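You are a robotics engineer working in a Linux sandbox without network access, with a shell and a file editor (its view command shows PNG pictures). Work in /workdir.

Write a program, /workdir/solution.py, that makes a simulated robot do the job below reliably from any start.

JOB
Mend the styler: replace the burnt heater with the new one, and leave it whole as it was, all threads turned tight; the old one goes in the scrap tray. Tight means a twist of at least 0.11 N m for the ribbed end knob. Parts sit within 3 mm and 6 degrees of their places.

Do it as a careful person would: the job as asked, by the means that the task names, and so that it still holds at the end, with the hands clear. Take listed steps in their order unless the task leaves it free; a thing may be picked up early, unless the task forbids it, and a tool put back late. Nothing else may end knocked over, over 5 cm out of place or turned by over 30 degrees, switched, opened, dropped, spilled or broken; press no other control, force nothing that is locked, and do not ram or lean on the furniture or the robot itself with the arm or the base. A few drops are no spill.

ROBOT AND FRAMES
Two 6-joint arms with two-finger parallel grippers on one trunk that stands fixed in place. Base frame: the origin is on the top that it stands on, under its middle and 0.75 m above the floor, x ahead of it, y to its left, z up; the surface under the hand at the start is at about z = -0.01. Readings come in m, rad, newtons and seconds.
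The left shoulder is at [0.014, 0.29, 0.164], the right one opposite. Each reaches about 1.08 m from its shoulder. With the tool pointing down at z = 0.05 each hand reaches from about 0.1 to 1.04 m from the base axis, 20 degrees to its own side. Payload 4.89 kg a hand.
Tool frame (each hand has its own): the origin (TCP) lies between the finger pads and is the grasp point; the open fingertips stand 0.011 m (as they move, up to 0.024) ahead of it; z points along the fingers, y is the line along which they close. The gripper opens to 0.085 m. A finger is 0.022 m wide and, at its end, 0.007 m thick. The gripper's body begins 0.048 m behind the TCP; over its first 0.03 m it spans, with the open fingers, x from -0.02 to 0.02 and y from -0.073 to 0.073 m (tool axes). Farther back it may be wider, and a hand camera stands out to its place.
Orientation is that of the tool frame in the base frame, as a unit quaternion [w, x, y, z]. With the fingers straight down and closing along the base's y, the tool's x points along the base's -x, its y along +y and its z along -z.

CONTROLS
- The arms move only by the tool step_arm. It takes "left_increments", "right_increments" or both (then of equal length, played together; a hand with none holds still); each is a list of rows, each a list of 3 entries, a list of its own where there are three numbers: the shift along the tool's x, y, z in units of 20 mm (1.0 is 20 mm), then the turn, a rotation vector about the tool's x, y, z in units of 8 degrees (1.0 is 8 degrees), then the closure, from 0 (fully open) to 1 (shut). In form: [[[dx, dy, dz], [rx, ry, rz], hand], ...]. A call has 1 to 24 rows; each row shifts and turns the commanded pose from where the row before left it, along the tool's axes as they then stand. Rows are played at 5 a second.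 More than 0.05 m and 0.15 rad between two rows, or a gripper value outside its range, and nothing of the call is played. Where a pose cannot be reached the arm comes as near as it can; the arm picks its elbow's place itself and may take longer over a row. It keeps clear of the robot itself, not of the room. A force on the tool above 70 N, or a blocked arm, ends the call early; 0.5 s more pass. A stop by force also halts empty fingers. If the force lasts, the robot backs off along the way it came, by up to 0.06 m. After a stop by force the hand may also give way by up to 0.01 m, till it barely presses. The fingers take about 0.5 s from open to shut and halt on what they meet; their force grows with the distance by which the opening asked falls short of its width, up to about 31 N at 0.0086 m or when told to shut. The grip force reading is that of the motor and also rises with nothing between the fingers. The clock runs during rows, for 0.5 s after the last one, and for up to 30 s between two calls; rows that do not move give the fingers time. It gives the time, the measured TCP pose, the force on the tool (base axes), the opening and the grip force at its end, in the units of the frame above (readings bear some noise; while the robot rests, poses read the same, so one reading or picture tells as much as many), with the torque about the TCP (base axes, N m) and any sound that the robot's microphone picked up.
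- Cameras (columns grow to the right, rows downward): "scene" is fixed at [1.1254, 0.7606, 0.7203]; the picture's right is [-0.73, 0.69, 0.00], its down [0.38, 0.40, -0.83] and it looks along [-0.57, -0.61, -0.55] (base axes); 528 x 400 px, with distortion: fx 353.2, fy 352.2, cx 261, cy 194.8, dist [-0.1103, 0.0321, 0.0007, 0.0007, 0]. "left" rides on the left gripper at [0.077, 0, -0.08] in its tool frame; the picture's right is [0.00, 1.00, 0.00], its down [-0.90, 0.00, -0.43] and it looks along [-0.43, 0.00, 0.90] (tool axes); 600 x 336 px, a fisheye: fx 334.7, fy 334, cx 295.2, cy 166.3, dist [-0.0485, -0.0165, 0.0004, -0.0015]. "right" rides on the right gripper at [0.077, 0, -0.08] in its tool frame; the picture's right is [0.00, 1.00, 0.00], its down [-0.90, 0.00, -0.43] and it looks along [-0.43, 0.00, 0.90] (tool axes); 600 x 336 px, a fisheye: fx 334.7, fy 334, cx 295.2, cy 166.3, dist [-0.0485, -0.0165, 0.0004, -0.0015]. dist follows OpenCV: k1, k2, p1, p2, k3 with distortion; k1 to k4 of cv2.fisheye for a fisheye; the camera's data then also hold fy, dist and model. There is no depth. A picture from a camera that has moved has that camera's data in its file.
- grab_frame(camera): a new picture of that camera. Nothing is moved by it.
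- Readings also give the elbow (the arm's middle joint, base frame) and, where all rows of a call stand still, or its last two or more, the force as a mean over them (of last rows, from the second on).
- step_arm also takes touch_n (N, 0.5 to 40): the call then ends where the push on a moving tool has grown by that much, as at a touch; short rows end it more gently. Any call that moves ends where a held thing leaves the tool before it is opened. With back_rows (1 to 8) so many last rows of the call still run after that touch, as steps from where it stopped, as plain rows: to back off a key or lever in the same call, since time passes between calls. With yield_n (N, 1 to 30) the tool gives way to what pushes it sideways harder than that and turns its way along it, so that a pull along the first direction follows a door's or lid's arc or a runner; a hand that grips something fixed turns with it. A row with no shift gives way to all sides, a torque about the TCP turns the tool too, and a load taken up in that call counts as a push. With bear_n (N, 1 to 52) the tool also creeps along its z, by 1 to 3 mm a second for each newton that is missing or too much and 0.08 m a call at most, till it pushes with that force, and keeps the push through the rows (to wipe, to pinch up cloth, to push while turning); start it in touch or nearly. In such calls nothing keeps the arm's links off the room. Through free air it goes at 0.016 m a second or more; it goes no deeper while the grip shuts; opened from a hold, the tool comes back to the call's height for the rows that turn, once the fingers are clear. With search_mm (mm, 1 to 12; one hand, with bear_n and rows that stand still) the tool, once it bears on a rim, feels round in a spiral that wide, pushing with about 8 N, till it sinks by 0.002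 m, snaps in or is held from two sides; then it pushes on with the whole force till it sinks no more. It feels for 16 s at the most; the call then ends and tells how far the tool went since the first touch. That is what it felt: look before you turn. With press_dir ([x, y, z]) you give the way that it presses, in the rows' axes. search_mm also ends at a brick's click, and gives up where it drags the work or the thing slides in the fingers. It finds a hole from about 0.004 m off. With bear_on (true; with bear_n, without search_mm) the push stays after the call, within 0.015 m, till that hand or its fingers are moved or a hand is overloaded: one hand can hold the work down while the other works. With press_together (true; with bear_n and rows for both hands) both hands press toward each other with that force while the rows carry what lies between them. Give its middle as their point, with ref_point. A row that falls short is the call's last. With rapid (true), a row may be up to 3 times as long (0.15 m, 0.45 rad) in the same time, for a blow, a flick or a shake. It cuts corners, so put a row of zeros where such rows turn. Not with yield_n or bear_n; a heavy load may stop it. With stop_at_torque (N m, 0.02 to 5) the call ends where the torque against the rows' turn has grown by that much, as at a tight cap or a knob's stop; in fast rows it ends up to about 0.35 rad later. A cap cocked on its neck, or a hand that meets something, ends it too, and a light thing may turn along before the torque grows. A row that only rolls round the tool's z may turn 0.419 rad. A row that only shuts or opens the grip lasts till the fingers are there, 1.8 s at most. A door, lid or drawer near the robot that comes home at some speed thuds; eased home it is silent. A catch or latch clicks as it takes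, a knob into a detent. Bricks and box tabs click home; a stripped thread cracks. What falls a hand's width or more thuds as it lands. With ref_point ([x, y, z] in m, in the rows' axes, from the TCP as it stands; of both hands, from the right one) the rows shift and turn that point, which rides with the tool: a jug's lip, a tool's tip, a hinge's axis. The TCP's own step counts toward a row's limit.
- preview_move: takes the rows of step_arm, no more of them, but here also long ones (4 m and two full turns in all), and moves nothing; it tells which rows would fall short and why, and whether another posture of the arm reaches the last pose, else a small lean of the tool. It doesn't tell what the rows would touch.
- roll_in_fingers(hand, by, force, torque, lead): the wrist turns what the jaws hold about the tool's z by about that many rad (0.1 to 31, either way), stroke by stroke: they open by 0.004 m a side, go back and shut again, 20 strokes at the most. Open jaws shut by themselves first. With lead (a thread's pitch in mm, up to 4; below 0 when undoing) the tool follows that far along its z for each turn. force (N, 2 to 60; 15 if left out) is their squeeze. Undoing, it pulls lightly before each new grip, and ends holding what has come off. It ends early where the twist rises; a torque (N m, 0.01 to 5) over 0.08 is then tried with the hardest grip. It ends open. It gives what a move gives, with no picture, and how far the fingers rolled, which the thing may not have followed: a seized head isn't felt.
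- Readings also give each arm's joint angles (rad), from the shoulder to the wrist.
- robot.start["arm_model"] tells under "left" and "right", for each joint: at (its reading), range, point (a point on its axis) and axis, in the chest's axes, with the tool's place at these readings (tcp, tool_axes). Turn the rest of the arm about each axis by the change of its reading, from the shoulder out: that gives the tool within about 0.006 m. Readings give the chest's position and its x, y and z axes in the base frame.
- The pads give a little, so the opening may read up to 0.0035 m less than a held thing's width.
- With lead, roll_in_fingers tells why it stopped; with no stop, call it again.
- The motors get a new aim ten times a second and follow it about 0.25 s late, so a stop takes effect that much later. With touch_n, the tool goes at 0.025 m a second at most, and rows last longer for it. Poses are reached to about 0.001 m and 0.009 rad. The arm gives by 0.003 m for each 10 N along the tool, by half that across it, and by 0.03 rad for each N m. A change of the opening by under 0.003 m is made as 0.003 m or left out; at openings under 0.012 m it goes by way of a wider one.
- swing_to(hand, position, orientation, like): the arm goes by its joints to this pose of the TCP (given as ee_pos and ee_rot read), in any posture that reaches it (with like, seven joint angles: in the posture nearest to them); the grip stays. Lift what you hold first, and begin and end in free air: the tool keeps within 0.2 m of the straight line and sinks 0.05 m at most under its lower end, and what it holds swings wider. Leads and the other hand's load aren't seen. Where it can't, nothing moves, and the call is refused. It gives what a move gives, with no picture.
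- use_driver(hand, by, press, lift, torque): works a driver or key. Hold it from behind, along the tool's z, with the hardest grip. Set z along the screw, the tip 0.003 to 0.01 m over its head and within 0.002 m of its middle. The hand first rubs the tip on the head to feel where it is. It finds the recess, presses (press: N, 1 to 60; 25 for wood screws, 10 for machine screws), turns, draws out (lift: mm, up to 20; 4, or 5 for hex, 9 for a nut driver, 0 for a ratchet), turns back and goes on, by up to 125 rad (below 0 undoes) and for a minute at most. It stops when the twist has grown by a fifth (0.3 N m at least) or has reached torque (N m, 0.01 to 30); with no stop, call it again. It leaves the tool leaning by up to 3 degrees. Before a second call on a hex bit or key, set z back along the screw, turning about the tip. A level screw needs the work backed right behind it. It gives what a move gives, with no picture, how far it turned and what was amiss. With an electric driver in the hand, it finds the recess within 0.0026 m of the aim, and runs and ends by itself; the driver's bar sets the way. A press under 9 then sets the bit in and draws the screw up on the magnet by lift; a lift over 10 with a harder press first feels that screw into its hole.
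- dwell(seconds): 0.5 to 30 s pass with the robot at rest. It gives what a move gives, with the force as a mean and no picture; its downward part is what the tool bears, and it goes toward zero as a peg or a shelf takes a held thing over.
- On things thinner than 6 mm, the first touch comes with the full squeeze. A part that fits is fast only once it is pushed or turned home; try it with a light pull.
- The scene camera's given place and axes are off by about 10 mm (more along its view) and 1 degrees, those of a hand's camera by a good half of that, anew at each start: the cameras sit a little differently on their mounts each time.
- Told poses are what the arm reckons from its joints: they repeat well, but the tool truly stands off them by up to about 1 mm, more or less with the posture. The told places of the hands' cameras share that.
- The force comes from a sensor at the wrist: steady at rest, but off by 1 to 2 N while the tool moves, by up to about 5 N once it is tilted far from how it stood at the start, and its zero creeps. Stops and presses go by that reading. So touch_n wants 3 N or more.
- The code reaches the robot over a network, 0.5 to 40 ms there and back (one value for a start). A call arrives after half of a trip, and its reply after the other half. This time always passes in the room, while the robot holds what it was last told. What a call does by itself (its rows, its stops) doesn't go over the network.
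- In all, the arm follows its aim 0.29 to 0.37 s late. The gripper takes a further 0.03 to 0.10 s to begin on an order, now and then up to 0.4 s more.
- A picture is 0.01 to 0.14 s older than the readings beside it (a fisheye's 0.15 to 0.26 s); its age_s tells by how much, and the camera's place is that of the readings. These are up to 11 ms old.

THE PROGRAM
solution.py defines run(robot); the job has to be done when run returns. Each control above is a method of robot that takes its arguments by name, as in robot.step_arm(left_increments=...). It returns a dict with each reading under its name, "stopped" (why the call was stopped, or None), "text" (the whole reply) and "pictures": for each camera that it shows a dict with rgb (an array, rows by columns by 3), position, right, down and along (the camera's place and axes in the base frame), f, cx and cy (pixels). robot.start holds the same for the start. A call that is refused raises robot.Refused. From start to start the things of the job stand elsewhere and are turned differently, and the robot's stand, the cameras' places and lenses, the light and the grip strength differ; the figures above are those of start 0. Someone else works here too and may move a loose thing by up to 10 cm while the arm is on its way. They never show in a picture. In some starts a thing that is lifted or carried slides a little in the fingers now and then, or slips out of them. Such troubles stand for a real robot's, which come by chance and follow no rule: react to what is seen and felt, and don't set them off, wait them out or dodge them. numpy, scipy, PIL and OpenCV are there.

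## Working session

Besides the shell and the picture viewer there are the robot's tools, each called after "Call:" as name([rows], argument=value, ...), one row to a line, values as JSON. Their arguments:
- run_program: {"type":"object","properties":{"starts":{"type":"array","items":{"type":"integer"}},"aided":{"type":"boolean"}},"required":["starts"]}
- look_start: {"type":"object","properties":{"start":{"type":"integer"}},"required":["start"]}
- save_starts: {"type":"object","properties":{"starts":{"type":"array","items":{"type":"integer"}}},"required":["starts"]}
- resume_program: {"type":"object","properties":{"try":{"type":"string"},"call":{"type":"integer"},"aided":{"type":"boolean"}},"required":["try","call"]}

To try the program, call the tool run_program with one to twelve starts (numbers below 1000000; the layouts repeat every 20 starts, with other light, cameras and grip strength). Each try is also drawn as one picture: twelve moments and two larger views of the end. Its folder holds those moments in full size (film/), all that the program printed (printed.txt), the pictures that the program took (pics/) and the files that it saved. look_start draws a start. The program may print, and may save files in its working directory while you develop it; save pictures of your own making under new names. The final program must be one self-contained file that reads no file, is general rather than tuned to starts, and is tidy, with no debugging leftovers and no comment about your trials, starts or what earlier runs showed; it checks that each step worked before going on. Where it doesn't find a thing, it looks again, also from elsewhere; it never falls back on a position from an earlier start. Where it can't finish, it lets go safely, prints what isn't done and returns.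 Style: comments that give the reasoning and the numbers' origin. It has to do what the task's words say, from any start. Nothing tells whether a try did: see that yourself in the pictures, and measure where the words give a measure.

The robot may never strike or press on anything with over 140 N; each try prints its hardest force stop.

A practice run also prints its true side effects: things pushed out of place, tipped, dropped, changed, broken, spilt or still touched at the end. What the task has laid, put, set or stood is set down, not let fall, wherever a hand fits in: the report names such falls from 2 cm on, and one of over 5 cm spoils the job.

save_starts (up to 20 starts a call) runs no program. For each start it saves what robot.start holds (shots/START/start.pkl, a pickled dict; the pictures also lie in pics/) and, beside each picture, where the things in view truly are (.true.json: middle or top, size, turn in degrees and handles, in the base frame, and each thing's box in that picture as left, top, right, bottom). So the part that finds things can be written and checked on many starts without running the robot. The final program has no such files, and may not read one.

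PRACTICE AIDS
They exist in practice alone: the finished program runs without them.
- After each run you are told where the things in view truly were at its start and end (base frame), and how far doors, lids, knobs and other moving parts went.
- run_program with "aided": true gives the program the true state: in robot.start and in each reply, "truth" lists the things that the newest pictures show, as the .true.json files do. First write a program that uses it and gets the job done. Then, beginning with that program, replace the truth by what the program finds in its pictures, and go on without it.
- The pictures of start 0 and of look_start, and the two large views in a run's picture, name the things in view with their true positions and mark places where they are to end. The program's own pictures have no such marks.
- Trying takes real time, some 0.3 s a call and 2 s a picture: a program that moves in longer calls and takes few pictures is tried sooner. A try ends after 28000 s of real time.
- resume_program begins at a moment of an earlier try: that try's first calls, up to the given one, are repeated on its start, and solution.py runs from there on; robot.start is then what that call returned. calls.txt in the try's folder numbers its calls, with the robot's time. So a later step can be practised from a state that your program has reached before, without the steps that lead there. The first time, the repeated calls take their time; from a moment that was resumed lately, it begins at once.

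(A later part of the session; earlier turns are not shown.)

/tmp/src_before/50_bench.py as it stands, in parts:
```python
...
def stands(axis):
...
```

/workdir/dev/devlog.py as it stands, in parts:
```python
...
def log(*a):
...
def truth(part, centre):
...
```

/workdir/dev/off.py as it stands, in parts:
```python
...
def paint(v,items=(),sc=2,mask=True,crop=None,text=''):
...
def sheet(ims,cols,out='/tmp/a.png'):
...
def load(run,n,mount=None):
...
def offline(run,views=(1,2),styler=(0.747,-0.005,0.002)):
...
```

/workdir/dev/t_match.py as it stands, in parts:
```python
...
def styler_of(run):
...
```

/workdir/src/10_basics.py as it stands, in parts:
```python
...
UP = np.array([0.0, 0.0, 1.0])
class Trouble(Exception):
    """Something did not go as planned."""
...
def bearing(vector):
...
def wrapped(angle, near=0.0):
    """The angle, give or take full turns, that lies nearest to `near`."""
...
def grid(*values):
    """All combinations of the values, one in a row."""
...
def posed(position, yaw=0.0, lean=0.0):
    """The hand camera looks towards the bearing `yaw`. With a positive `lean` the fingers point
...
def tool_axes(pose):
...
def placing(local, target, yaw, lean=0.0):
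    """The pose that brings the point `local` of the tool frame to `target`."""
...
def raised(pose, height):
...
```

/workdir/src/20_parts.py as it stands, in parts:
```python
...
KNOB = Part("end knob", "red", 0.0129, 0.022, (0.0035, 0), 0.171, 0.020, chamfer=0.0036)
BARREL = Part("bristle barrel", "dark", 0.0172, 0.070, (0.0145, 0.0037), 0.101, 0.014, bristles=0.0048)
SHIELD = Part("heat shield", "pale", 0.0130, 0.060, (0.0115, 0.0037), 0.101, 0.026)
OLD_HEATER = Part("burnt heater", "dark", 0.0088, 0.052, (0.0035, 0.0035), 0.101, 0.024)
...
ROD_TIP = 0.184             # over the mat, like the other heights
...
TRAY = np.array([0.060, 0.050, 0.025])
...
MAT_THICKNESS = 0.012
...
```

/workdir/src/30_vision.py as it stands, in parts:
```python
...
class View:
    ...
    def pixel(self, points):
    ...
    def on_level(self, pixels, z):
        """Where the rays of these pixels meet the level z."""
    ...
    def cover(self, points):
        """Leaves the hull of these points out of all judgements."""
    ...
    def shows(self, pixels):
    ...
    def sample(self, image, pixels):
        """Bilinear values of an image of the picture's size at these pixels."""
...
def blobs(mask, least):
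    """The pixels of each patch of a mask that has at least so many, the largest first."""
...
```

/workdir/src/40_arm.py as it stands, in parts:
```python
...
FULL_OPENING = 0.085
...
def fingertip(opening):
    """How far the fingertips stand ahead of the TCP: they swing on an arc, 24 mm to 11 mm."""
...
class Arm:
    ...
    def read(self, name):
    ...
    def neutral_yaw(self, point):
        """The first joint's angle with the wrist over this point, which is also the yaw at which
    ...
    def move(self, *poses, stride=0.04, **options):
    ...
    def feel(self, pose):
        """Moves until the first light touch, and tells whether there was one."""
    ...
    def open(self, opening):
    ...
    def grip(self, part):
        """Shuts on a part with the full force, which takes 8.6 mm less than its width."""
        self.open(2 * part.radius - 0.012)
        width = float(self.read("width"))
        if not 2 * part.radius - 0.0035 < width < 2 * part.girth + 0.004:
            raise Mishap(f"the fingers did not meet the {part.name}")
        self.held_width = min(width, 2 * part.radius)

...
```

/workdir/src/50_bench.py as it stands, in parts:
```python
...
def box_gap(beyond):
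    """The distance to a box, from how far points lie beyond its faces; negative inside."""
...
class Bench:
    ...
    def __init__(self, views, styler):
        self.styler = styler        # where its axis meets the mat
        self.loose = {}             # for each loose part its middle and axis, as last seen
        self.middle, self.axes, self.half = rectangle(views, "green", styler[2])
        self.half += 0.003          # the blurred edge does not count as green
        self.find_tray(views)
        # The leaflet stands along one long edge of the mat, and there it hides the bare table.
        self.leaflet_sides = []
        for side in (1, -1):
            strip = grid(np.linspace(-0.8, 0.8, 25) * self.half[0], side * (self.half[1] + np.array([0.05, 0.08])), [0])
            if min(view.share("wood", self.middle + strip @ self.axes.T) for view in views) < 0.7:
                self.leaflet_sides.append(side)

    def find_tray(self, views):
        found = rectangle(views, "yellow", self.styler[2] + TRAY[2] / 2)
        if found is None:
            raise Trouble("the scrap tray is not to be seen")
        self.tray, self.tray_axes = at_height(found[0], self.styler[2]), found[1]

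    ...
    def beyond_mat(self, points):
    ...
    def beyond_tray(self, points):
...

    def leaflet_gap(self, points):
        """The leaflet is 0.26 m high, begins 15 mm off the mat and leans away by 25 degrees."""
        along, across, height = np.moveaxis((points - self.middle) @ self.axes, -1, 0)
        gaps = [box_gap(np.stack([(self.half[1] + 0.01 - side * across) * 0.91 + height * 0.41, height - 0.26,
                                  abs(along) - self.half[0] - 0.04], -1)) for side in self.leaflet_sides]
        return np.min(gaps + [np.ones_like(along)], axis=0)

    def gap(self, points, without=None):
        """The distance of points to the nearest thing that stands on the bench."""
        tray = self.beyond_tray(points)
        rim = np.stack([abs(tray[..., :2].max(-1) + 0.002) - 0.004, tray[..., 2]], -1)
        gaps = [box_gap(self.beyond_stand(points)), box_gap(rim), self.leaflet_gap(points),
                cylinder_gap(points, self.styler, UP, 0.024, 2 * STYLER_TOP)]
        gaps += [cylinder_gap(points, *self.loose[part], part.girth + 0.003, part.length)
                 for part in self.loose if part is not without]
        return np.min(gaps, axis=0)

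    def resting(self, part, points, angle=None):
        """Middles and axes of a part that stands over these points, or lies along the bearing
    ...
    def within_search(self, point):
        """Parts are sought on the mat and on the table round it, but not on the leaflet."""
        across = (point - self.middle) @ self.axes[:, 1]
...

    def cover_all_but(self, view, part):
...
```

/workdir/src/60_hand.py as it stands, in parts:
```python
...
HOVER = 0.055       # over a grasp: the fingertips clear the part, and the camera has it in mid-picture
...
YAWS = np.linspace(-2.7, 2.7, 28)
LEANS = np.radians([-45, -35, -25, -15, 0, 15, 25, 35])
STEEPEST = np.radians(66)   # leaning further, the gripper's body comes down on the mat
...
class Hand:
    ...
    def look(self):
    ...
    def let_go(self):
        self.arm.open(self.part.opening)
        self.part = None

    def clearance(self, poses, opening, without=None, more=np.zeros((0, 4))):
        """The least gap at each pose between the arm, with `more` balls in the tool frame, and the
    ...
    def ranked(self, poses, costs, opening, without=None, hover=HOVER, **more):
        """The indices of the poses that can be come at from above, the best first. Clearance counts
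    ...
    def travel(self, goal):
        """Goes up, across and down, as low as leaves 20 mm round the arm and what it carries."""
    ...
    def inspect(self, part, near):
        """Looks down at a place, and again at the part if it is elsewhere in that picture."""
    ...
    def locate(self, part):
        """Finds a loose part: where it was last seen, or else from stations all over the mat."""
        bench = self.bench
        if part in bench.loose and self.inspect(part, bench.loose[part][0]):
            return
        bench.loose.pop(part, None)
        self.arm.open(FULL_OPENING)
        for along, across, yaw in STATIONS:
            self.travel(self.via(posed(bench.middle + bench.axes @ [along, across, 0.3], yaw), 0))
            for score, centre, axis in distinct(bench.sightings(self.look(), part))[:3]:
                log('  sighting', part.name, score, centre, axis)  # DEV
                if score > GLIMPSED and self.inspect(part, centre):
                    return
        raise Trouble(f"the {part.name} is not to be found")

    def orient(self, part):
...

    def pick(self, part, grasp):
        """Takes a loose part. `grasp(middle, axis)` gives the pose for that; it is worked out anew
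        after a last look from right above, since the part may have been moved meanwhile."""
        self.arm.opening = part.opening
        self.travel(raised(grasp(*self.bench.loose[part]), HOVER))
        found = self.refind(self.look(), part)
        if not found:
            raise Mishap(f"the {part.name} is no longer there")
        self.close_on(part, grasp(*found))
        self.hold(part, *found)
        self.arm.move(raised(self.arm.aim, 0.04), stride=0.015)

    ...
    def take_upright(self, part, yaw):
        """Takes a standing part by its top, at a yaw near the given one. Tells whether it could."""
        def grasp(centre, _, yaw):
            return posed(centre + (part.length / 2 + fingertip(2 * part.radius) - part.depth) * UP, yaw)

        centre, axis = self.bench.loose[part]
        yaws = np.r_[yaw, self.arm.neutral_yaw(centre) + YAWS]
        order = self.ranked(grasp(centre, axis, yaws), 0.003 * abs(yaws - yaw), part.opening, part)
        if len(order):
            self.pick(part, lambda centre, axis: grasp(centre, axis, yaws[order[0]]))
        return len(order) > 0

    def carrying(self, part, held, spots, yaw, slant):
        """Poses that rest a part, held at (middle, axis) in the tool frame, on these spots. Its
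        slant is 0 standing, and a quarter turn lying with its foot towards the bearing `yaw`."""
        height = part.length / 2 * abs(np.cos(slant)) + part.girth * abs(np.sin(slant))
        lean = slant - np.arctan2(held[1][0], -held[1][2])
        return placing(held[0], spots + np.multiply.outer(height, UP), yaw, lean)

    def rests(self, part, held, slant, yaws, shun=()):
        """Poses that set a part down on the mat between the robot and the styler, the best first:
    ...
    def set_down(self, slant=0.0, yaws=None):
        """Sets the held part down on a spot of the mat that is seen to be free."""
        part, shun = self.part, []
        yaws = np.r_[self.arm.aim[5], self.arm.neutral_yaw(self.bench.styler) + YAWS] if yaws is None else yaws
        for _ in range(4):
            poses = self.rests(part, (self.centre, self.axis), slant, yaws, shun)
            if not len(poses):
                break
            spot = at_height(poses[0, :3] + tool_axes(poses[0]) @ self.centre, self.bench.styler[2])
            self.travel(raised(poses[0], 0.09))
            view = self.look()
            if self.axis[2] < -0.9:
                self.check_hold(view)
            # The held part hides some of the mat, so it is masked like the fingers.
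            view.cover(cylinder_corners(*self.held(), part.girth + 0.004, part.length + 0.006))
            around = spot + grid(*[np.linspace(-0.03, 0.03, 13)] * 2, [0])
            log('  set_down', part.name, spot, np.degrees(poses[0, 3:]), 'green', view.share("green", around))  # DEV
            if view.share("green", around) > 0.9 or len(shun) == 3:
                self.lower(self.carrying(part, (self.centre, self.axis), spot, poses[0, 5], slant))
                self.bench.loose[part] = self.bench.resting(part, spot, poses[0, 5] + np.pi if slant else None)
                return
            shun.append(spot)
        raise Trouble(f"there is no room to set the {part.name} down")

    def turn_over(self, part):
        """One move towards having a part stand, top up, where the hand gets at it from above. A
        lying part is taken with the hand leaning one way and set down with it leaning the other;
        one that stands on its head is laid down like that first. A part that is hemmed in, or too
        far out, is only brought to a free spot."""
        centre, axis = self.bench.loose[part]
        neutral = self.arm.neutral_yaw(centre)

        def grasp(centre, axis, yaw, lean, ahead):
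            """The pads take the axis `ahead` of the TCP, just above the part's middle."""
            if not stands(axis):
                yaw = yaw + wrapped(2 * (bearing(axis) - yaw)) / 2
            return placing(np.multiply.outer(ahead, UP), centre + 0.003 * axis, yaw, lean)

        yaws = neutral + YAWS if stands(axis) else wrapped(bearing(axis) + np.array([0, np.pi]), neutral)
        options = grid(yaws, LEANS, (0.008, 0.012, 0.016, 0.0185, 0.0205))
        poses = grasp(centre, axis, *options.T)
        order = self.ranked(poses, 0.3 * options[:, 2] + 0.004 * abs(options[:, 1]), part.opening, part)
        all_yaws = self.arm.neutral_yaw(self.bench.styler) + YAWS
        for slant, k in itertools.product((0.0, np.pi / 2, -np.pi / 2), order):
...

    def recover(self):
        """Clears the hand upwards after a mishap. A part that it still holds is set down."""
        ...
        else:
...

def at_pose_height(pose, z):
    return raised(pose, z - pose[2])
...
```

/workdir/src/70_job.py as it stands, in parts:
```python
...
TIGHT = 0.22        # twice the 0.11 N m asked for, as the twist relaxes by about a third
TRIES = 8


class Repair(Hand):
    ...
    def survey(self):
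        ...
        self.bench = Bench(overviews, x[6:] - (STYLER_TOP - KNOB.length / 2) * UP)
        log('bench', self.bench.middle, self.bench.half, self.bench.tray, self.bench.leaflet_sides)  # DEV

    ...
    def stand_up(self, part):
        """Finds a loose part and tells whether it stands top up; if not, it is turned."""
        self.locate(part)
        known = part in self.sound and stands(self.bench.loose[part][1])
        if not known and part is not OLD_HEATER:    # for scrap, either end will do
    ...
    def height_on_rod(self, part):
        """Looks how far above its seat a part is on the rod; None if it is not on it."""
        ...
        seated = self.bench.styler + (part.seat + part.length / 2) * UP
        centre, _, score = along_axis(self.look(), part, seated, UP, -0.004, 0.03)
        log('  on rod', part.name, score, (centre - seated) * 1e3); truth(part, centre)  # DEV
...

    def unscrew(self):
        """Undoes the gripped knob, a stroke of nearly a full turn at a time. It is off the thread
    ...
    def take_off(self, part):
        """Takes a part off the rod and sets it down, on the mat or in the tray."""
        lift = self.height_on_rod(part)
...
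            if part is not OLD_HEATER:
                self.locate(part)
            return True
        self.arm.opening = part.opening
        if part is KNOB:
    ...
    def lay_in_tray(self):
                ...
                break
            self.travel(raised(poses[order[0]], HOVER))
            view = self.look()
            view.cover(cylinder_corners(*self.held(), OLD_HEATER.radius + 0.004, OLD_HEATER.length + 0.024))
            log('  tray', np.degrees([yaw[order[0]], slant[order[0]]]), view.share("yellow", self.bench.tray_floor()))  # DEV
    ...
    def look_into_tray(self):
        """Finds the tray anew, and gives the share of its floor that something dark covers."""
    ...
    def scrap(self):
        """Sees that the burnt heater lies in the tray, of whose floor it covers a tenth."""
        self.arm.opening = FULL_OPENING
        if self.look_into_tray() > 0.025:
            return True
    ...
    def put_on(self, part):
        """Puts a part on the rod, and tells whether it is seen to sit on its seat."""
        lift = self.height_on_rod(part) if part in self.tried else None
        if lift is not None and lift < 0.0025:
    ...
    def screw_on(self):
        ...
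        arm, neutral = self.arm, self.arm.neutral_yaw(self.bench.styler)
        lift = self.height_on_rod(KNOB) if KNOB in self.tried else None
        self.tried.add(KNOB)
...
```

View /tmp/a.png

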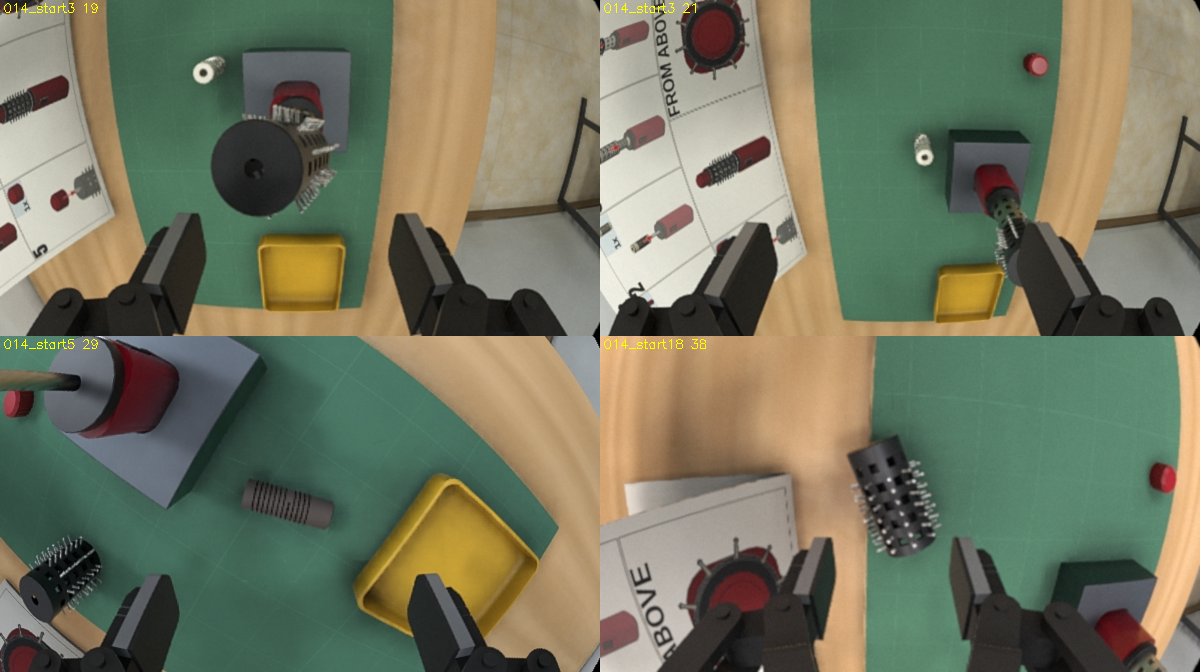

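```bash
cd /workdir; cat > /tmp/cov.py <<'E'
exec(open('/workdir/dev/t_match.py').read().split("if __name__=='__main__':\n    runs")[0])
H=offline('014_start5',styler=styler_of('014_start5')); B=H.bench
print(B.middle,B.half,B.tray,B.leaflet_sides, H.arm.base)
rng=np.random.default_rng(0)
def feas(part,c,a,deltas,leans,opening,width,shifts=(0,),rolls=(0,)):
    neutral=H.arm.neutral_yaw(c)
    yaws=wrapped(bearing(a)+np.array([d+k for d in deltas for k in (0,np.pi)]),neutral)
    o=grid(yaws,leans,(0.003,0.007),shifts)
    poses=placing(np.multiply.outer(fingertip(width)-o[:,2],UP),c+o[:,3:]*a,o[:,0],o[:,1])
    return len(H.ranked(poses,0*o[:,0],opening,part))>0
L0=np.radians([-45,-35,-25,-15,0,15,25,35]); L1=np.radians([-60,-52,-45,-35,-25,-15,0,15,25,35])
for part in (OLD_HEATER,BARREL,KNOB):
    res=[]
    while len(res)<300:
        p=B.styler+np.array([rng.uniform(-0.25,0.2),rng.uniform(-0.2,0.16),0]); c,a=B.resting(part,p,np.array(rng.uniform(0,np.pi)))
        if B.gap(c+np.linspace(-0.5,0.5,5)[:,None]*(part.length-part.girth)*a).min()<part.girth*0.9 or c[2]>0.04 or B.beyond_tray(c)[:2].max()<0: continue
        w=2*part.girth
        res.append((*c[:2],feas(part,c,a,[0],L0,part.opening,w),feas(part,c,a,[0],L1,part.opening,w,(0,-0.012,0.012)),feas(part,c,a,[np.pi/2],L1,min(part.length+0.018,0.085),part.length),feas(part,c,a,[-0.6,-0.3,0.3,0.6],L1,min(part.opening+0.014,0.085),w)))
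    R=np.array(res); F=R[:,2:]>0
    print(part.name,'side',F[:,0].mean().round(2),'+wide',F[:,:2].any(1).mean().round(2),'+end',F[:,:3].any(1).mean().round(2),'+skew only',F[:,[0,1,3]].any(1).mean().round(2),'all',F.any(1).mean().round(2))
    print('   left:',[(int((x-B.styler[0])*100),int((y-B.styler[1])*100)) for x,y in R[~F.any(1),:2]][:40])
v=load('014_start5',29); rgb=cv2.GaussianBlur(v.raw.astype(np.float32),(0,0),0.7); r,g,b=np.moveaxis(np.log(rgb+8),-1,0); T=np.dstack([r-g,b-g,g]); m=np.median(T[v.colours['green']],0)
print('stand top',np.median((T-m)[130:170,140:190].reshape(-1,3),0),np.std((T-m)[130:170,140:190].reshape(-1,3),0))
E
python3 /tmp/cov.py
```

```text
[ 0.749 -0.059  0.002] [0.31 0.15] [0.98  0.003 0.002] [] [ 0.06  -0.42   0.164]
burnt heater side 0.8 +wide 0.84 +end 0.88 +skew only 0.9 all 0.92
   left: [(17, 9), (7, -1), (16, 14), (13, 15), (1, 10), (14, -1), (18, 13), (8, 10), (6, 9), (7, 3), (13, 9), (16, 9), (19, 10), (14, 2), (14, 12), (18, 12), (13, 12), (17, 8), (7, 0), (14, 0), (15, 7), (15, 10), (-1, 10), (12, 10), (7, 0)]
bristle barrel side 0.92 +wide 0.94 +end 0.98 +skew only 0.99 all 0.99
   left: [(19, 14), (8, 2)]
end knob side 0.86 +wide 0.91 +end 0.94 +skew only 0.97 all 0.98
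   left: [(6, 1), (19, 8), (17, 9), (16, 9), (18, 12), (16, 7)]
stand top [0.335 0.242 0.102] [0.153 0.1   0.258]
```

```bash
cd /workdir; grep -h "^bench" runs/014_start*/log.txt runs/013_start{4,5,6}/log.txt; cat > /tmp/v1.py <<'E'
exec(open('/workdir/dev/t_match.py').read().split("if __name__=='__main__':\n    runs")[0])
ims=[]
for s in (5,18,19):
    run=f'014_start{s}'; H=offline(run,styler=styler_of(run)); B=H.bench
    for n in (1,2):
        v=load(run,n); strip=B.middle+grid(np.linspace(-1,1,25)*B.half[0],-(B.half[1]+np.array([0.0,0.05,0.1])),[-0.012])@B.axes.T
        ims.append(paint(v,[strip],sc=1,text=f'{run} {n}'))
sheet(ims,2)
E
python3 /tmp/v1.py
```

```text
bench [ 0.7468 -0.0592  0.0022] [0.3082 0.149 ] [0.9763 0.0031 0.0022] [-1]
bench [ 0.7468 -0.0599  0.0026] [0.3088 0.1493] [ 0.9777 -0.0007  0.0026] [-1]
bench [ 0.7487 -0.0614  0.0027] [0.3099 0.1496] [0.9807 0.0002 0.0027] [-1]
bench [ 0.748  -0.0608  0.0021] [0.3088 0.1488] [0.9764 0.0005 0.0021] [-1]
bench [ 0.7476 -0.0602  0.0024] [0.3087 0.1492] [0.9783 0.0004 0.0024] [-1]
bench [ 0.7489 -0.0595  0.0022] [0.3097 0.1491] [0.9792 0.0018 0.0022] [-1]
bench [ 0.7457 -0.0609  0.0026] [0.3078 0.1488] [ 0.9748 -0.0002  0.0026] [-1]
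bench [ 0.746  -0.0606  0.0022] [0.3091 0.1491] [0.9755 0.0005 0.0022] [-1]
bench [ 0.7493 -0.0591  0.0021] [0.3098 0.1497] [0.9802 0.0033 0.0021] [-1]
bench [ 0.7495 -0.0613  0.0029] [0.31   0.1496] [0.98   0.0009 0.0029] [-1]
bench [ 0.7468 -0.0596  0.0018] [0.3081 0.1492] [0.9771 0.0023 0.0018] [-1]
bench [ 0.7475 -0.0606  0.0028] [0.3089 0.149 ] [0.9781 0.0005 0.0028] [-1]
bench [ 0.7484 -0.161   0.0017] [0.3097 0.1497] [ 0.9787 -0.1015  0.0017] [-1]
bench [ 0.7488 -0.0612  0.0021] [0.3102 0.149 ] [ 0.9809 -0.0026  0.0021] [-1]grep: runs/013_start5/log.txt: No such file or directory
```

View /tmp/a.png

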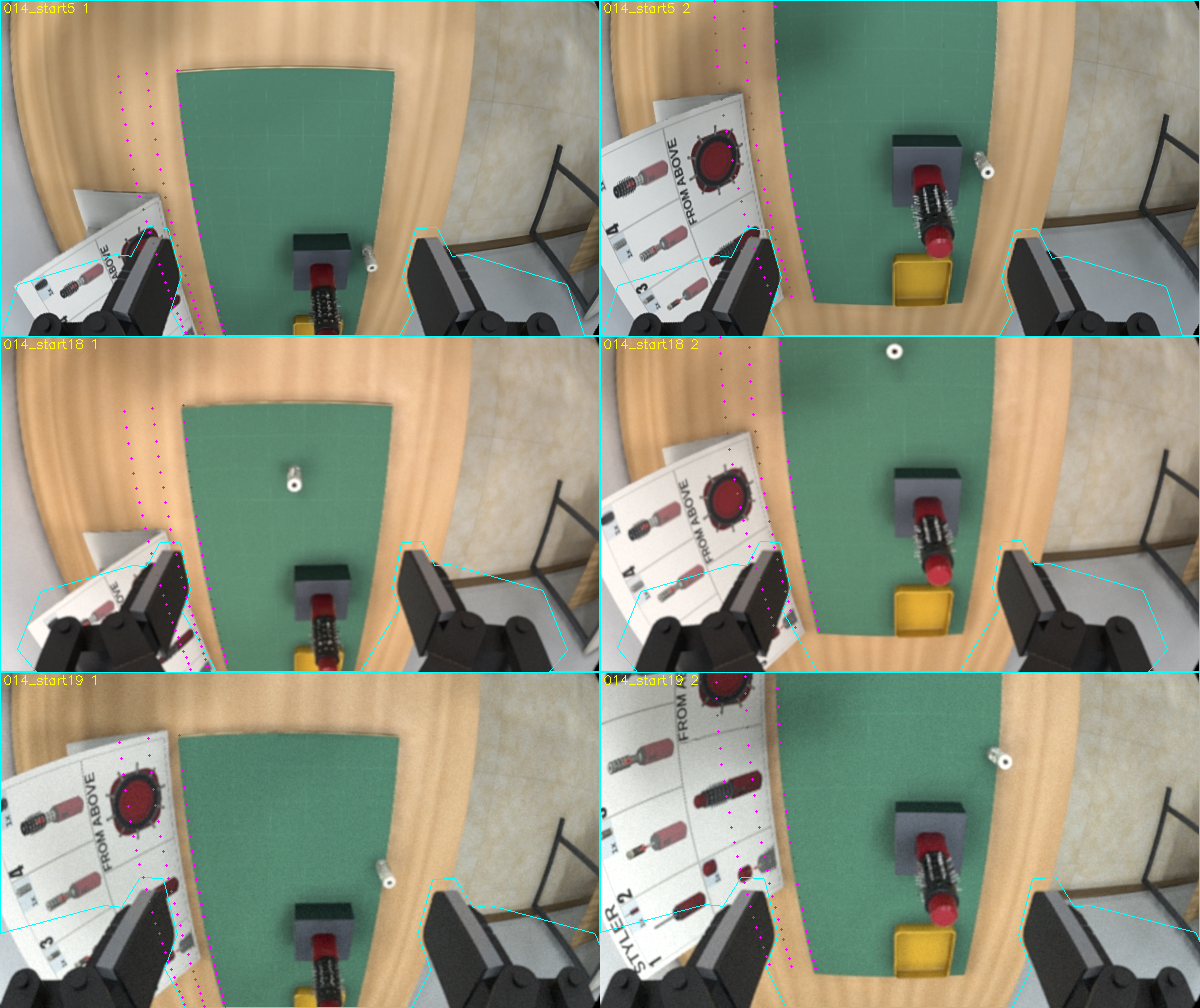

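```bash
cd /workdir; cat > /tmp/d.py <<'E'
exec(open('/workdir/dev/t_match.py').read().split("if __name__=='__main__':\n    runs")[0])
for s in (0,1,3,5,7,8,9,10,18,19):
    run=f'014_start{s}'; S=styler_of(run); out=[]
    for n in (1,2,13,16):
        v=load(run,n); rgb=cv2.GaussianBlur(v.raw.astype(np.float32),(0,0),0.7); r,g,b=np.moveaxis(np.log(rgb+8),-1,0); T=np.dstack([r-g,b-g,g]); m=np.median(T[v.colours['green']],0)
        px=v.pixel(S+grid([-0.038,-0.033],np.linspace(-0.038,0.038,12),[0.045])); ok=v.shows(px)
        if ok.sum()>8: X=v.sample(T-m,px[ok]); out.append((np.median(X,0).round(2),X[:,1].std().round(2)))
    print(s,*out)
E
python3 /tmp/d.py
```

```text
0 (array([ 0.34,  0.26, -0.47]), np.float64(0.01)) (array([ 0.34,  0.25, -0.23]), np.float64(0.01)) (array([ 0.34,  0.25, -0.16]), np.float64(0.01)) (array([ 0.33,  0.26, -0.04]), np.float64(0.01))
1 (array([ 0.35,  0.26, -0.53]), np.float64(0.01)) (array([ 0.34,  0.26, -0.34]), np.float64(0.01)) (array([ 0.35,  0.26, -0.55]), np.float64(0.01))
3 (array([ 0.34,  0.26, -0.46]), np.float64(0.01)) (array([ 0.34,  0.26, -0.24]), np.float64(0.01)) (array([ 0.34,  0.26, -0.04]), np.float64(0.0)) (array([ 0.34,  0.25, -0.03]), np.float64(0.04))
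5 (array([ 0.34,  0.26, -0.54]), np.float64(0.01)) (array([ 0.34,  0.27, -0.32]), np.float64(0.0)) (array([0.34, 0.25, 0.08]), np.float64(0.07))
7 (array([ 0.34,  0.26, -0.49]), np.float64(0.01)) (array([ 0.34,  0.26, -0.29]), np.float64(0.0)) (array([ 0.33,  0.26, -0.11]), np.float64(0.0))
8 (array([ 0.35,  0.26, -0.45]), np.float64(0.01)) (array([ 0.33,  0.26, -0.23]), np.float64(0.01))
9 (array([ 0.35,  0.26, -0.47]), np.float64(0.01)) (array([ 0.34,  0.26, -0.24]), np.float64(0.0)) (array([ 0.35,  0.26, -0.28]), np.float64(0.0)) (array([ 0.36,  0.26, -0.47]), np.float64(0.01))
10 (array([ 0.34,  0.26, -0.47]), np.float64(0.01)) (array([ 0.34,  0.26, -0.29]), np.float64(0.01)) (array([ 0.35,  0.26, -0.39]), np.float64(0.0))
18 (array([ 0.34,  0.26, -0.45]), np.float64(0.01)) (array([ 0.33,  0.27, -0.23]), np.float64(0.01))
19 (array([ 0.35,  0.26, -0.43]), np.float64(0.01)) (array([ 0.34,  0.26, -0.24]), np.float64(0.01)) (array([ 0.39,  0.26, -0.44]), np.float64(0.02)) (array([ 0.33,  0.27, -0.05]), np.float64(0.01))
```

```bash
cd /workdir; python3 - <<'E'
p='src/50_bench.py'; s=open(p).read()
a=s.index("        # The leaflet stands along one long edge"); b=s.index("    def find_tray")
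s=s[:a]+'''        self.find_leaflet(views)

    def find_leaflet(self, views):
        """The leaflet is the large pale thing beside one long edge of the mat. Notes its side, where
        along the mat it begins, and how far across its foot is."""
        paper = [view.on_level(patch[::7], self.styler[2] - MAT_THICKNESS)
                 for view in views for patch in blobs(view.colours["pale"] & view.uncovered, 3000)]
        along, across, _ = ((np.concatenate(paper + [np.zeros((0, 3))]) - self.middle) @ self.axes).T
        self.leaflets = []
        for side in (1, -1):
            off = side * across - self.half[1]
            beside = (off > 0) & (off < 0.2) & (along > -self.half[0] - 0.1) & (along < self.half[0])
            if np.sum(beside & (off < 0.09)) > 50:      # farther off, it could be the floor
                self.leaflets.append((side, along[beside].min() - 0.01, self.half[1] + off[beside].min() - 0.005))

'''+s[b:]
a=s.index("    def leaflet_gap"); b=s.index("    def gap(")
s=s[:a]+'''    def leaflet_gap(self, points):
        """The leaflet is 0.26 m high and leans away from the mat by 25 degrees."""
        along, across, height = np.moveaxis((points - self.middle) @ self.axes, -1, 0)
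        gaps = [box_gap(np.stack([(foot - side * across) * 0.91 + height * 0.41, height - 0.26, begin - along], -1))
                for side, begin, foot in self.leaflets]
        return np.min(gaps + [np.ones_like(along)], axis=0)

'''+s[b:]
s=s.replace('''        across = (point - self.middle) @ self.axes[:, 1]
        return self.beyond_mat(point).max() < 0.1 and all(side * across < self.half[1] for side in self.leaflet_sides)
''','''        return self.beyond_mat(point).max() < 0.1 and self.leaflet_gap(point) > 0.008
''')
open(p,'w').write(s)

p='src/40_arm.py'; s=open(p).read()
s=s.replace("        if not 2 * part.radius - 0.0035 < width < 2 * part.girth + 0.004:","        if width < min(2 * part.radius, part.length) - 0.0035:")
open(p,'w').write(s)

p='src/60_hand.py'; s=open(p).read()
s=s.replace("LEANS = np.radians([-45, -35, -25, -15, 0, 15, 25, 35])","LEANS = np.radians([-55, -45, -35, -25, -15, 0, 15, 25, 35])\nSKEWS = np.radians([0, 20, -20, 40, -40, 85])     # of the fingers to a lying part; the last is end to end")
s=s.replace('''        self.arm.open(self.part.opening)
        self.part = None
''','''        self.arm.open(min(max(self.part.opening, self.arm.read("width") + 0.02), FULL_OPENING))
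        self.part = None
''')
s=s.replace('''        """Finds a loose part: where it was last seen, or else from stations all over the mat."""''','''        """Seeks a loose part where it was last seen, then from stations all over the mat. Tells
        whether it was found."""''')
s=s.replace('''self.inspect(part, bench.loose[part][0]):
            return
''','''self.inspect(part, bench.loose[part][0]):
            return True
''')
s=s.replace('''self.inspect(part, centre):
                    return
        raise Trouble(f"the {part.name} is not to be found")
''','''self.inspect(part, centre):
                    return True
        return False
''')
s=s.replace("    def pick(self, part, grasp):","    def pick(self, part, grasp, opening):").replace('''        self.arm.opening = part.opening
        self.travel(raised(grasp(''','''        self.arm.opening = opening
        self.travel(raised(grasp(''')
s=s.replace("grasp(centre, axis, yaws[order[0]]))","grasp(centre, axis, yaws[order[0]]), part.opening)")
a=s.index("    def turn_over"); b=s.index("    def recover")
s=s[:a]+'''    def middle_grips(self, part, skew):
        """The free ways to take a loose part round its middle, the best first. Each is a grasp as
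        pick() wants it, the opening and the hand's lean."""
        centre, axis = self.bench.loose[part]
        sin, cos = abs(np.sin(skew)), np.cos(skew)
        span = min(part.length * sin + 2 * part.girth * cos, (2 * part.girth + 0.023 * sin) / cos)
        opening, width = min(span + 0.022, FULL_OPENING), part.length if sin > cos else 2 * part.girth

        def grasp(centre, axis, yaw, lean, depth):
            """The fingertips reach `depth` beyond the axis, just above the part's middle."""
            if not stands(axis):
                yaw = yaw + wrapped(2 * (bearing(axis) + skew - yaw)) / 2
            return placing(np.multiply.outer(fingertip(width) - depth, UP), centre + 0.003 * axis, yaw, lean)

        neutral = self.arm.neutral_yaw(centre)
        yaws = neutral + YAWS if stands(axis) else wrapped(bearing(axis) + skew + np.array([0, np.pi]), neutral)
        options = grid(yaws, LEANS, (0.015, 0.011, 0.007, 0.0045, 0.003))
        poses = grasp(centre, axis, *options.T)
        order = self.ranked(poses, 0.004 * abs(options[:, 1]) - 0.3 * options[:, 2], opening, part)
        order = order[self.clearance(poses[order], width, part) > 0] if len(order) else order
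        return [(lambda centre, axis, k=k: grasp(centre, axis, *options[k]), opening, options[k, 1]) for k in order]

    def turn_over(self, part):
        """One move towards having a part stand, top up, where the hand gets at it from above. A
        lying part is taken with the hand leaning one way and set down with it leaning the other;
        one that stands on its head is laid down like that first. Where neither can be done, the
        part is only brought to a free spot, as it is."""
        centre, axis = self.bench.loose[part]
        slants = [0.0] if not stands(axis) else [np.pi / 2, -np.pi / 2] if axis[2] < 0 else []
        plans = [(0.0, slant) for slant in slants] + [(skew, None) for skew in SKEWS[:1 if stands(axis) else None]]
        yaws = self.arm.neutral_yaw(self.bench.styler) + YAWS
        for skew, wanted in plans:
            for grasp, opening, lean in self.middle_grips(part, skew)[:100]:
                pose = grasp(centre, axis)
                held = (centre - pose[:3]) @ tool_axes(pose), axis @ tool_axes(pose)
                slant = lean + slant_in_hand(held[1]) if wanted is None else wanted
                if abs(slant - slant_in_hand(held[1])) < STEEPEST and len(self.rests(part, held, slant, yaws)):
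                    log('  turn_over', part.name, 'skew', np.degrees(skew), 'lean', np.degrees(lean), held, 'to', np.degrees(slant), np.degrees(slant - slant_in_hand(held[1])))  # DEV
                    self.pick(part, grasp, opening)
                    self.set_down(slant, yaws)
                    return
        raise Trouble(f"the hand cannot get at the {part.name}")

'''+s[b:]
s=s.replace('''        lean = slant - np.arctan2(held[1][0], -held[1][2])
        return placing(held[0], spots + np.multiply.outer(height, UP), yaw, lean)''','''        return placing(held[0], spots + np.multiply.outer(height, UP), yaw, slant - slant_in_hand(held[1]))''')
s=s.replace('''def at_pose_height(''','''def slant_in_hand(axis):
    """The slant of a held part, from its axis in the tool frame, while the hand is upright."""
    return np.arctan2(axis[0], -axis[2])


def at_pose_height(''')
s=s.replace("self.bench.resting(part, spot, poses[0, 5] + np.pi if slant else None)","self.bench.resting(part, spot, poses[0, 5] if abs(np.sin(slant)) > 0.5 else None)")
open(p,'w').write(s)

p='src/70_job.py'; s=open(p).read()
s=s.replace("self.bench.leaflet_sides","self.bench.leaflets")
s=s.replace('''        self.locate(part)
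        known =''','''        if not self.locate(part):
            raise Trouble(f"the {part.name} is not to be found")
        known =''')
s=s.replace("seated, UP, -0.004, 0.03)","seated, UP, -0.004, 0.035)")
s=s.replace('''    def unscrew(self):''','''    def whereabouts(self, part):
        """Finds a part that has left the fingers. Gives its height above its seat if it is on the
        rod, and None if it is on the bench."""
        lift = self.height_on_rod(part)
        if lift is not None or (part is OLD_HEATER and self.look_into_tray() > COVERED) or self.locate(part):
            return lift
        # It may hang askew on the rod. Two loose pinches at right angles set it upright.
        for yaw in (np.pi / 2, 0.0):
            pose = posed(self.bench.styler + (ROD_TIP + fingertip(2 * part.radius)) * UP, yaw)
            self.travel(raised(pose, HOVER))
            self.arm.feel(pose)
            self.arm.open(2 * part.radius + 0.003)
            self.arm.open(FULL_OPENING)
            self.arm.move(raised(pose, HOVER))
        lift = self.height_on_rod(part)
        if lift is None:
            raise Trouble(f"the {part.name} is not to be found")
        return lift

    def unscrew(self):''')
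s=s.replace('''        lift = self.height_on_rod(part)
        if lift is None and part in self.lifted:      # it has been lifted before, and was dropped
            if part is not OLD_HEATER:
                self.locate(part)
            return True
''','''        lift = self.whereabouts(part) if part in self.lifted else self.height_on_rod(part)
        if lift is None and part in self.lifted:
            return True
''')
s=s.replace("lift = self.height_on_rod(part) if part in self.tried else None","lift = self.whereabouts(part) if part in self.tried else None")
s=s.replace("lift = self.height_on_rod(KNOB) if KNOB in self.tried else None","lift = self.whereabouts(KNOB) if KNOB in self.tried else None")
s=s.replace("if self.look_into_tray() > 0.025:","if self.look_into_tray() > COVERED:")
s=s.replace('''        """Sees that the burnt heater lies in the tray, of whose floor it covers a tenth."""''','''        """Sees that the burnt heater lies in the tray."""''')
s=s.replace("TRIES = 8\n","COVERED = 0.025     # a heater covers a tenth of the tray's floor, and may be mostly hidden by its wall\nTRIES = 8\n")
s=s.replace("self.travel(raised(poses[order[0]], HOVER))\n            view = self.look()\n            view.cover(cyl","self.travel(raised(poses[order[0]], TRAY[2] + 0.015))\n            view = self.look()\n            view.cover(cyl")
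open(p,'w').write(s)
E
grep -h "^  tray" runs/014_start*/log.txt | cut -c1-90 | paste - - ; cat > /tmp/d.py <<'E'
exec(open('/workdir/dev/t_match.py').read().split("if __name__=='__main__':\n    runs")[0])
import time
for d in sorted(glob.glob('/workdir/runs/01[34]_start*')):
    run=os.path.basename(d); H=offline(run,styler=styler_of(run)); B=H.bench
    t=[load(run,n).truth.get('styler leaflet') for n in (1,2)]; t=t[0] or t[1]
    print(run[2:],[(s,round(b+B.middle[0],3),round(f-B.half[1],3)) for s,b,f in np.array(B.leaflets).tolist()],t and (t['centre'][:2],t['yaw']),end=' | ')
H=offline('014_start5',styler=styler_of('014_start5')); B=H.bench
rng=np.random.default_rng(0)
class Got(Exception): pass
def pk(*a): raise Got
H.pick=pk; LOG=[]
def log(*a): LOG.append(a)
for part in (OLD_HEATER,BARREL,KNOB,SHIELD):
    res=[]; t0=time.time()
    while len(res)<60:
        p=B.styler+np.array([rng.uniform(-0.25,0.2),rng.uniform(-0.24,0.16),0]); c,a=B.resting(part,p,np.array(rng.uniform(0,2*np.pi))); B.loose={}
        if B.gap(c+np.linspace(-0.5,0.5,5)[:,None]*(part.length-part.girth)*a).min()<part.girth*0.9 or c[2]>0.04 or B.beyond_tray(c)[:2].max()<0: continue
        B.loose={part:(c,a)}
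        try: H.turn_over(part)
        except Got: res.append('stand' if LOG[-1][8]==0 else f'skew{abs(LOG[-1][3]):.0f}')
        except Trouble: res.append(f'NO{((c-B.styler)[:2]*100).astype(int)}')
    import collections; print('\n',part.name,dict(collections.Counter(res)),round((time.time()-t0)/60,1))
E
python3 /tmp/d.py
```

```text
  tray [30.5145 30.    ] 0.9595	  tray at [0.9764 0.0033 0.0022] dark 0.078
  tray [24.5584 36.    ] 0.9596	  tray at [0.9763 0.0032 0.0026] dark 0.0804
  tray [30.2664 30.    ] 0.9655	  tray at [0.977  0.0031 0.0027] dark 0.0753
  tray [30.3778 30.    ] 0.9728	  tray at [0.9777 0.0036 0.0021] dark 0.0719
  tray [30.331 30.   ] 0.9792	  tray at [0.9762 0.004  0.0024] dark 0.0789
  tray [30.3818 30.    ] 0.9654	  tray at [0.9772 0.0043 0.0022] dark 0.0749
  tray [24.6467 36.    ] 0.9509	  tray at [0.9769 0.0031 0.0026] dark 0.0762
  tray at [0.977  0.0048 0.0021] dark 0.0	  tray [30.3148 30.    ] 0.9682
  tray at [0.9778 0.0029 0.0029] dark 0.0792	  tray [30.4515 30.    ] 0.9593
  tray at [0.9748 0.0031 0.0018] dark 0.0794	  tray [24.6047 36.    ] 0.9687
  tray at [0.9769 0.0041 0.0028] dark 0.0746	
3_start1 [(-1.0, np.float64(0.439), np.float64(0.032))] ([0.663, -0.355], -176.0) | 3_start12 [(-1.0, np.float64(0.613), np.float64(0.023))] None | 3_start13 [(-1.0, np.float64(0.534), np.float64(0.022))] ([0.764, -0.361], -171.0) | 3_start14 [(-1.0, np.float64(0.487), np.float64(0.016))] ([0.72, -0.329], -179.0) | 3_start15 [(-1.0, np.float64(0.581), np.float64(0.05))] None | 3_start16 [(-1.0, np.float64(0.593), np.float64(0.058))] None | 3_start17 [(-1.0, np.float64(0.579), np.float64(0.021))] None | 3_start18 [(-1.0, np.float64(0.634), np.float64(0.044))] None | 3_start19 [(-1.0, np.float64(0.417), np.float64(0.012))] ([0.637, -0.325], 179.0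) | 3_start2 [(-1.0, np.float64(0.585), np.float64(0.018))] ([0.808, -0.339], -176.0) | 3_start4 [(-1.0, np.float64(0.501), np.float64(0.047))] None | 3_start6 [(-1.0, np.float64(0.48), np.float64(0.016))] ([0.711, -0.335], -177.0) | 4_start0 [(-1.0, np.float64(0.496), np.float64(0.017))] ([0.726, -0.331], 178.0) | 4_start1 [(-1.0, np.float64(0.438), np.float64(0.032))] ([0.663, -0.355], -176.0) | 4_start10 [(-1.0, np.float64(0.586), np.float64(0.029))] ([0.804, -0.338], -180.0) | 4_start11 [(-1.0, np.float64(0.546), np.float64(0.043))] ([0.769, -0.37], 175.0) | 4_start17 [(-1.0, np.float64(0.578), np.float64(0.023))] None | 4_start18 [(-1.0, np.float64(0.635), np.float64(0.042))] None | 4_start19 [(-1.0, np.float64(0.416), np.float64(0.012))] ([0.637, -0.325], 179.0) | 4_start3 [(-1.0, np.float64(0.462), np.float64(0.039))] ([0.701, -0.362], -175.0) | 4_start5 [(-1.0, np.float64(0.626), np.float64(0.055))] None | 4_start7 [(-1.0, np.float64(0.488), np.float64(0.052))] ([0.716, -0.369], -176.0) | 4_start8 [(-1.0, np.float64(0.464), np.float64(0.036))] ([0.697, -0.369], -173.0) | 4_start9 [(-1.0, np.float64(0.648), np.float64(0.037))] None | 
 burnt heater {'skew0': 22, 'stand': 19, 'NO[17  8]': 1, 'NO[-17  10]': 1, 'skew40': 7, 'NO[-3 11]': 1, 'NO[-14  11]': 1, 'skew20': 1, 'NO[16 14]': 1, 'NO[13 15]': 1, 'NO[11 12]': 1, 'NO[1 9]': 1, 'NO[14  8]': 1, 'NO[18 13]': 1, 'NO[ -1 -20]': 1} 0.1

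 bristle barrel {'stand': 34, 'skew20': 7, 'skew0': 18, 'skew85': 1} 0.1

 end knob {'stand': 33, 'skew0': 18, 'NO[14 11]': 1, 'NO[-5  9]': 1, 'NO[18 11]': 1, 'skew40': 3, 'skew85': 2, 'skew20': 1} 0.1

 heat shield {'NO[13 11]': 1, 'stand': 32, 'skew0': 16, 'NO[ 17 -22]': 1, 'skew85': 1, 'NO[13  2]': 1, 'NO[17  8]': 1, 'skew40': 4, 'skew20': 3} 0.1
```

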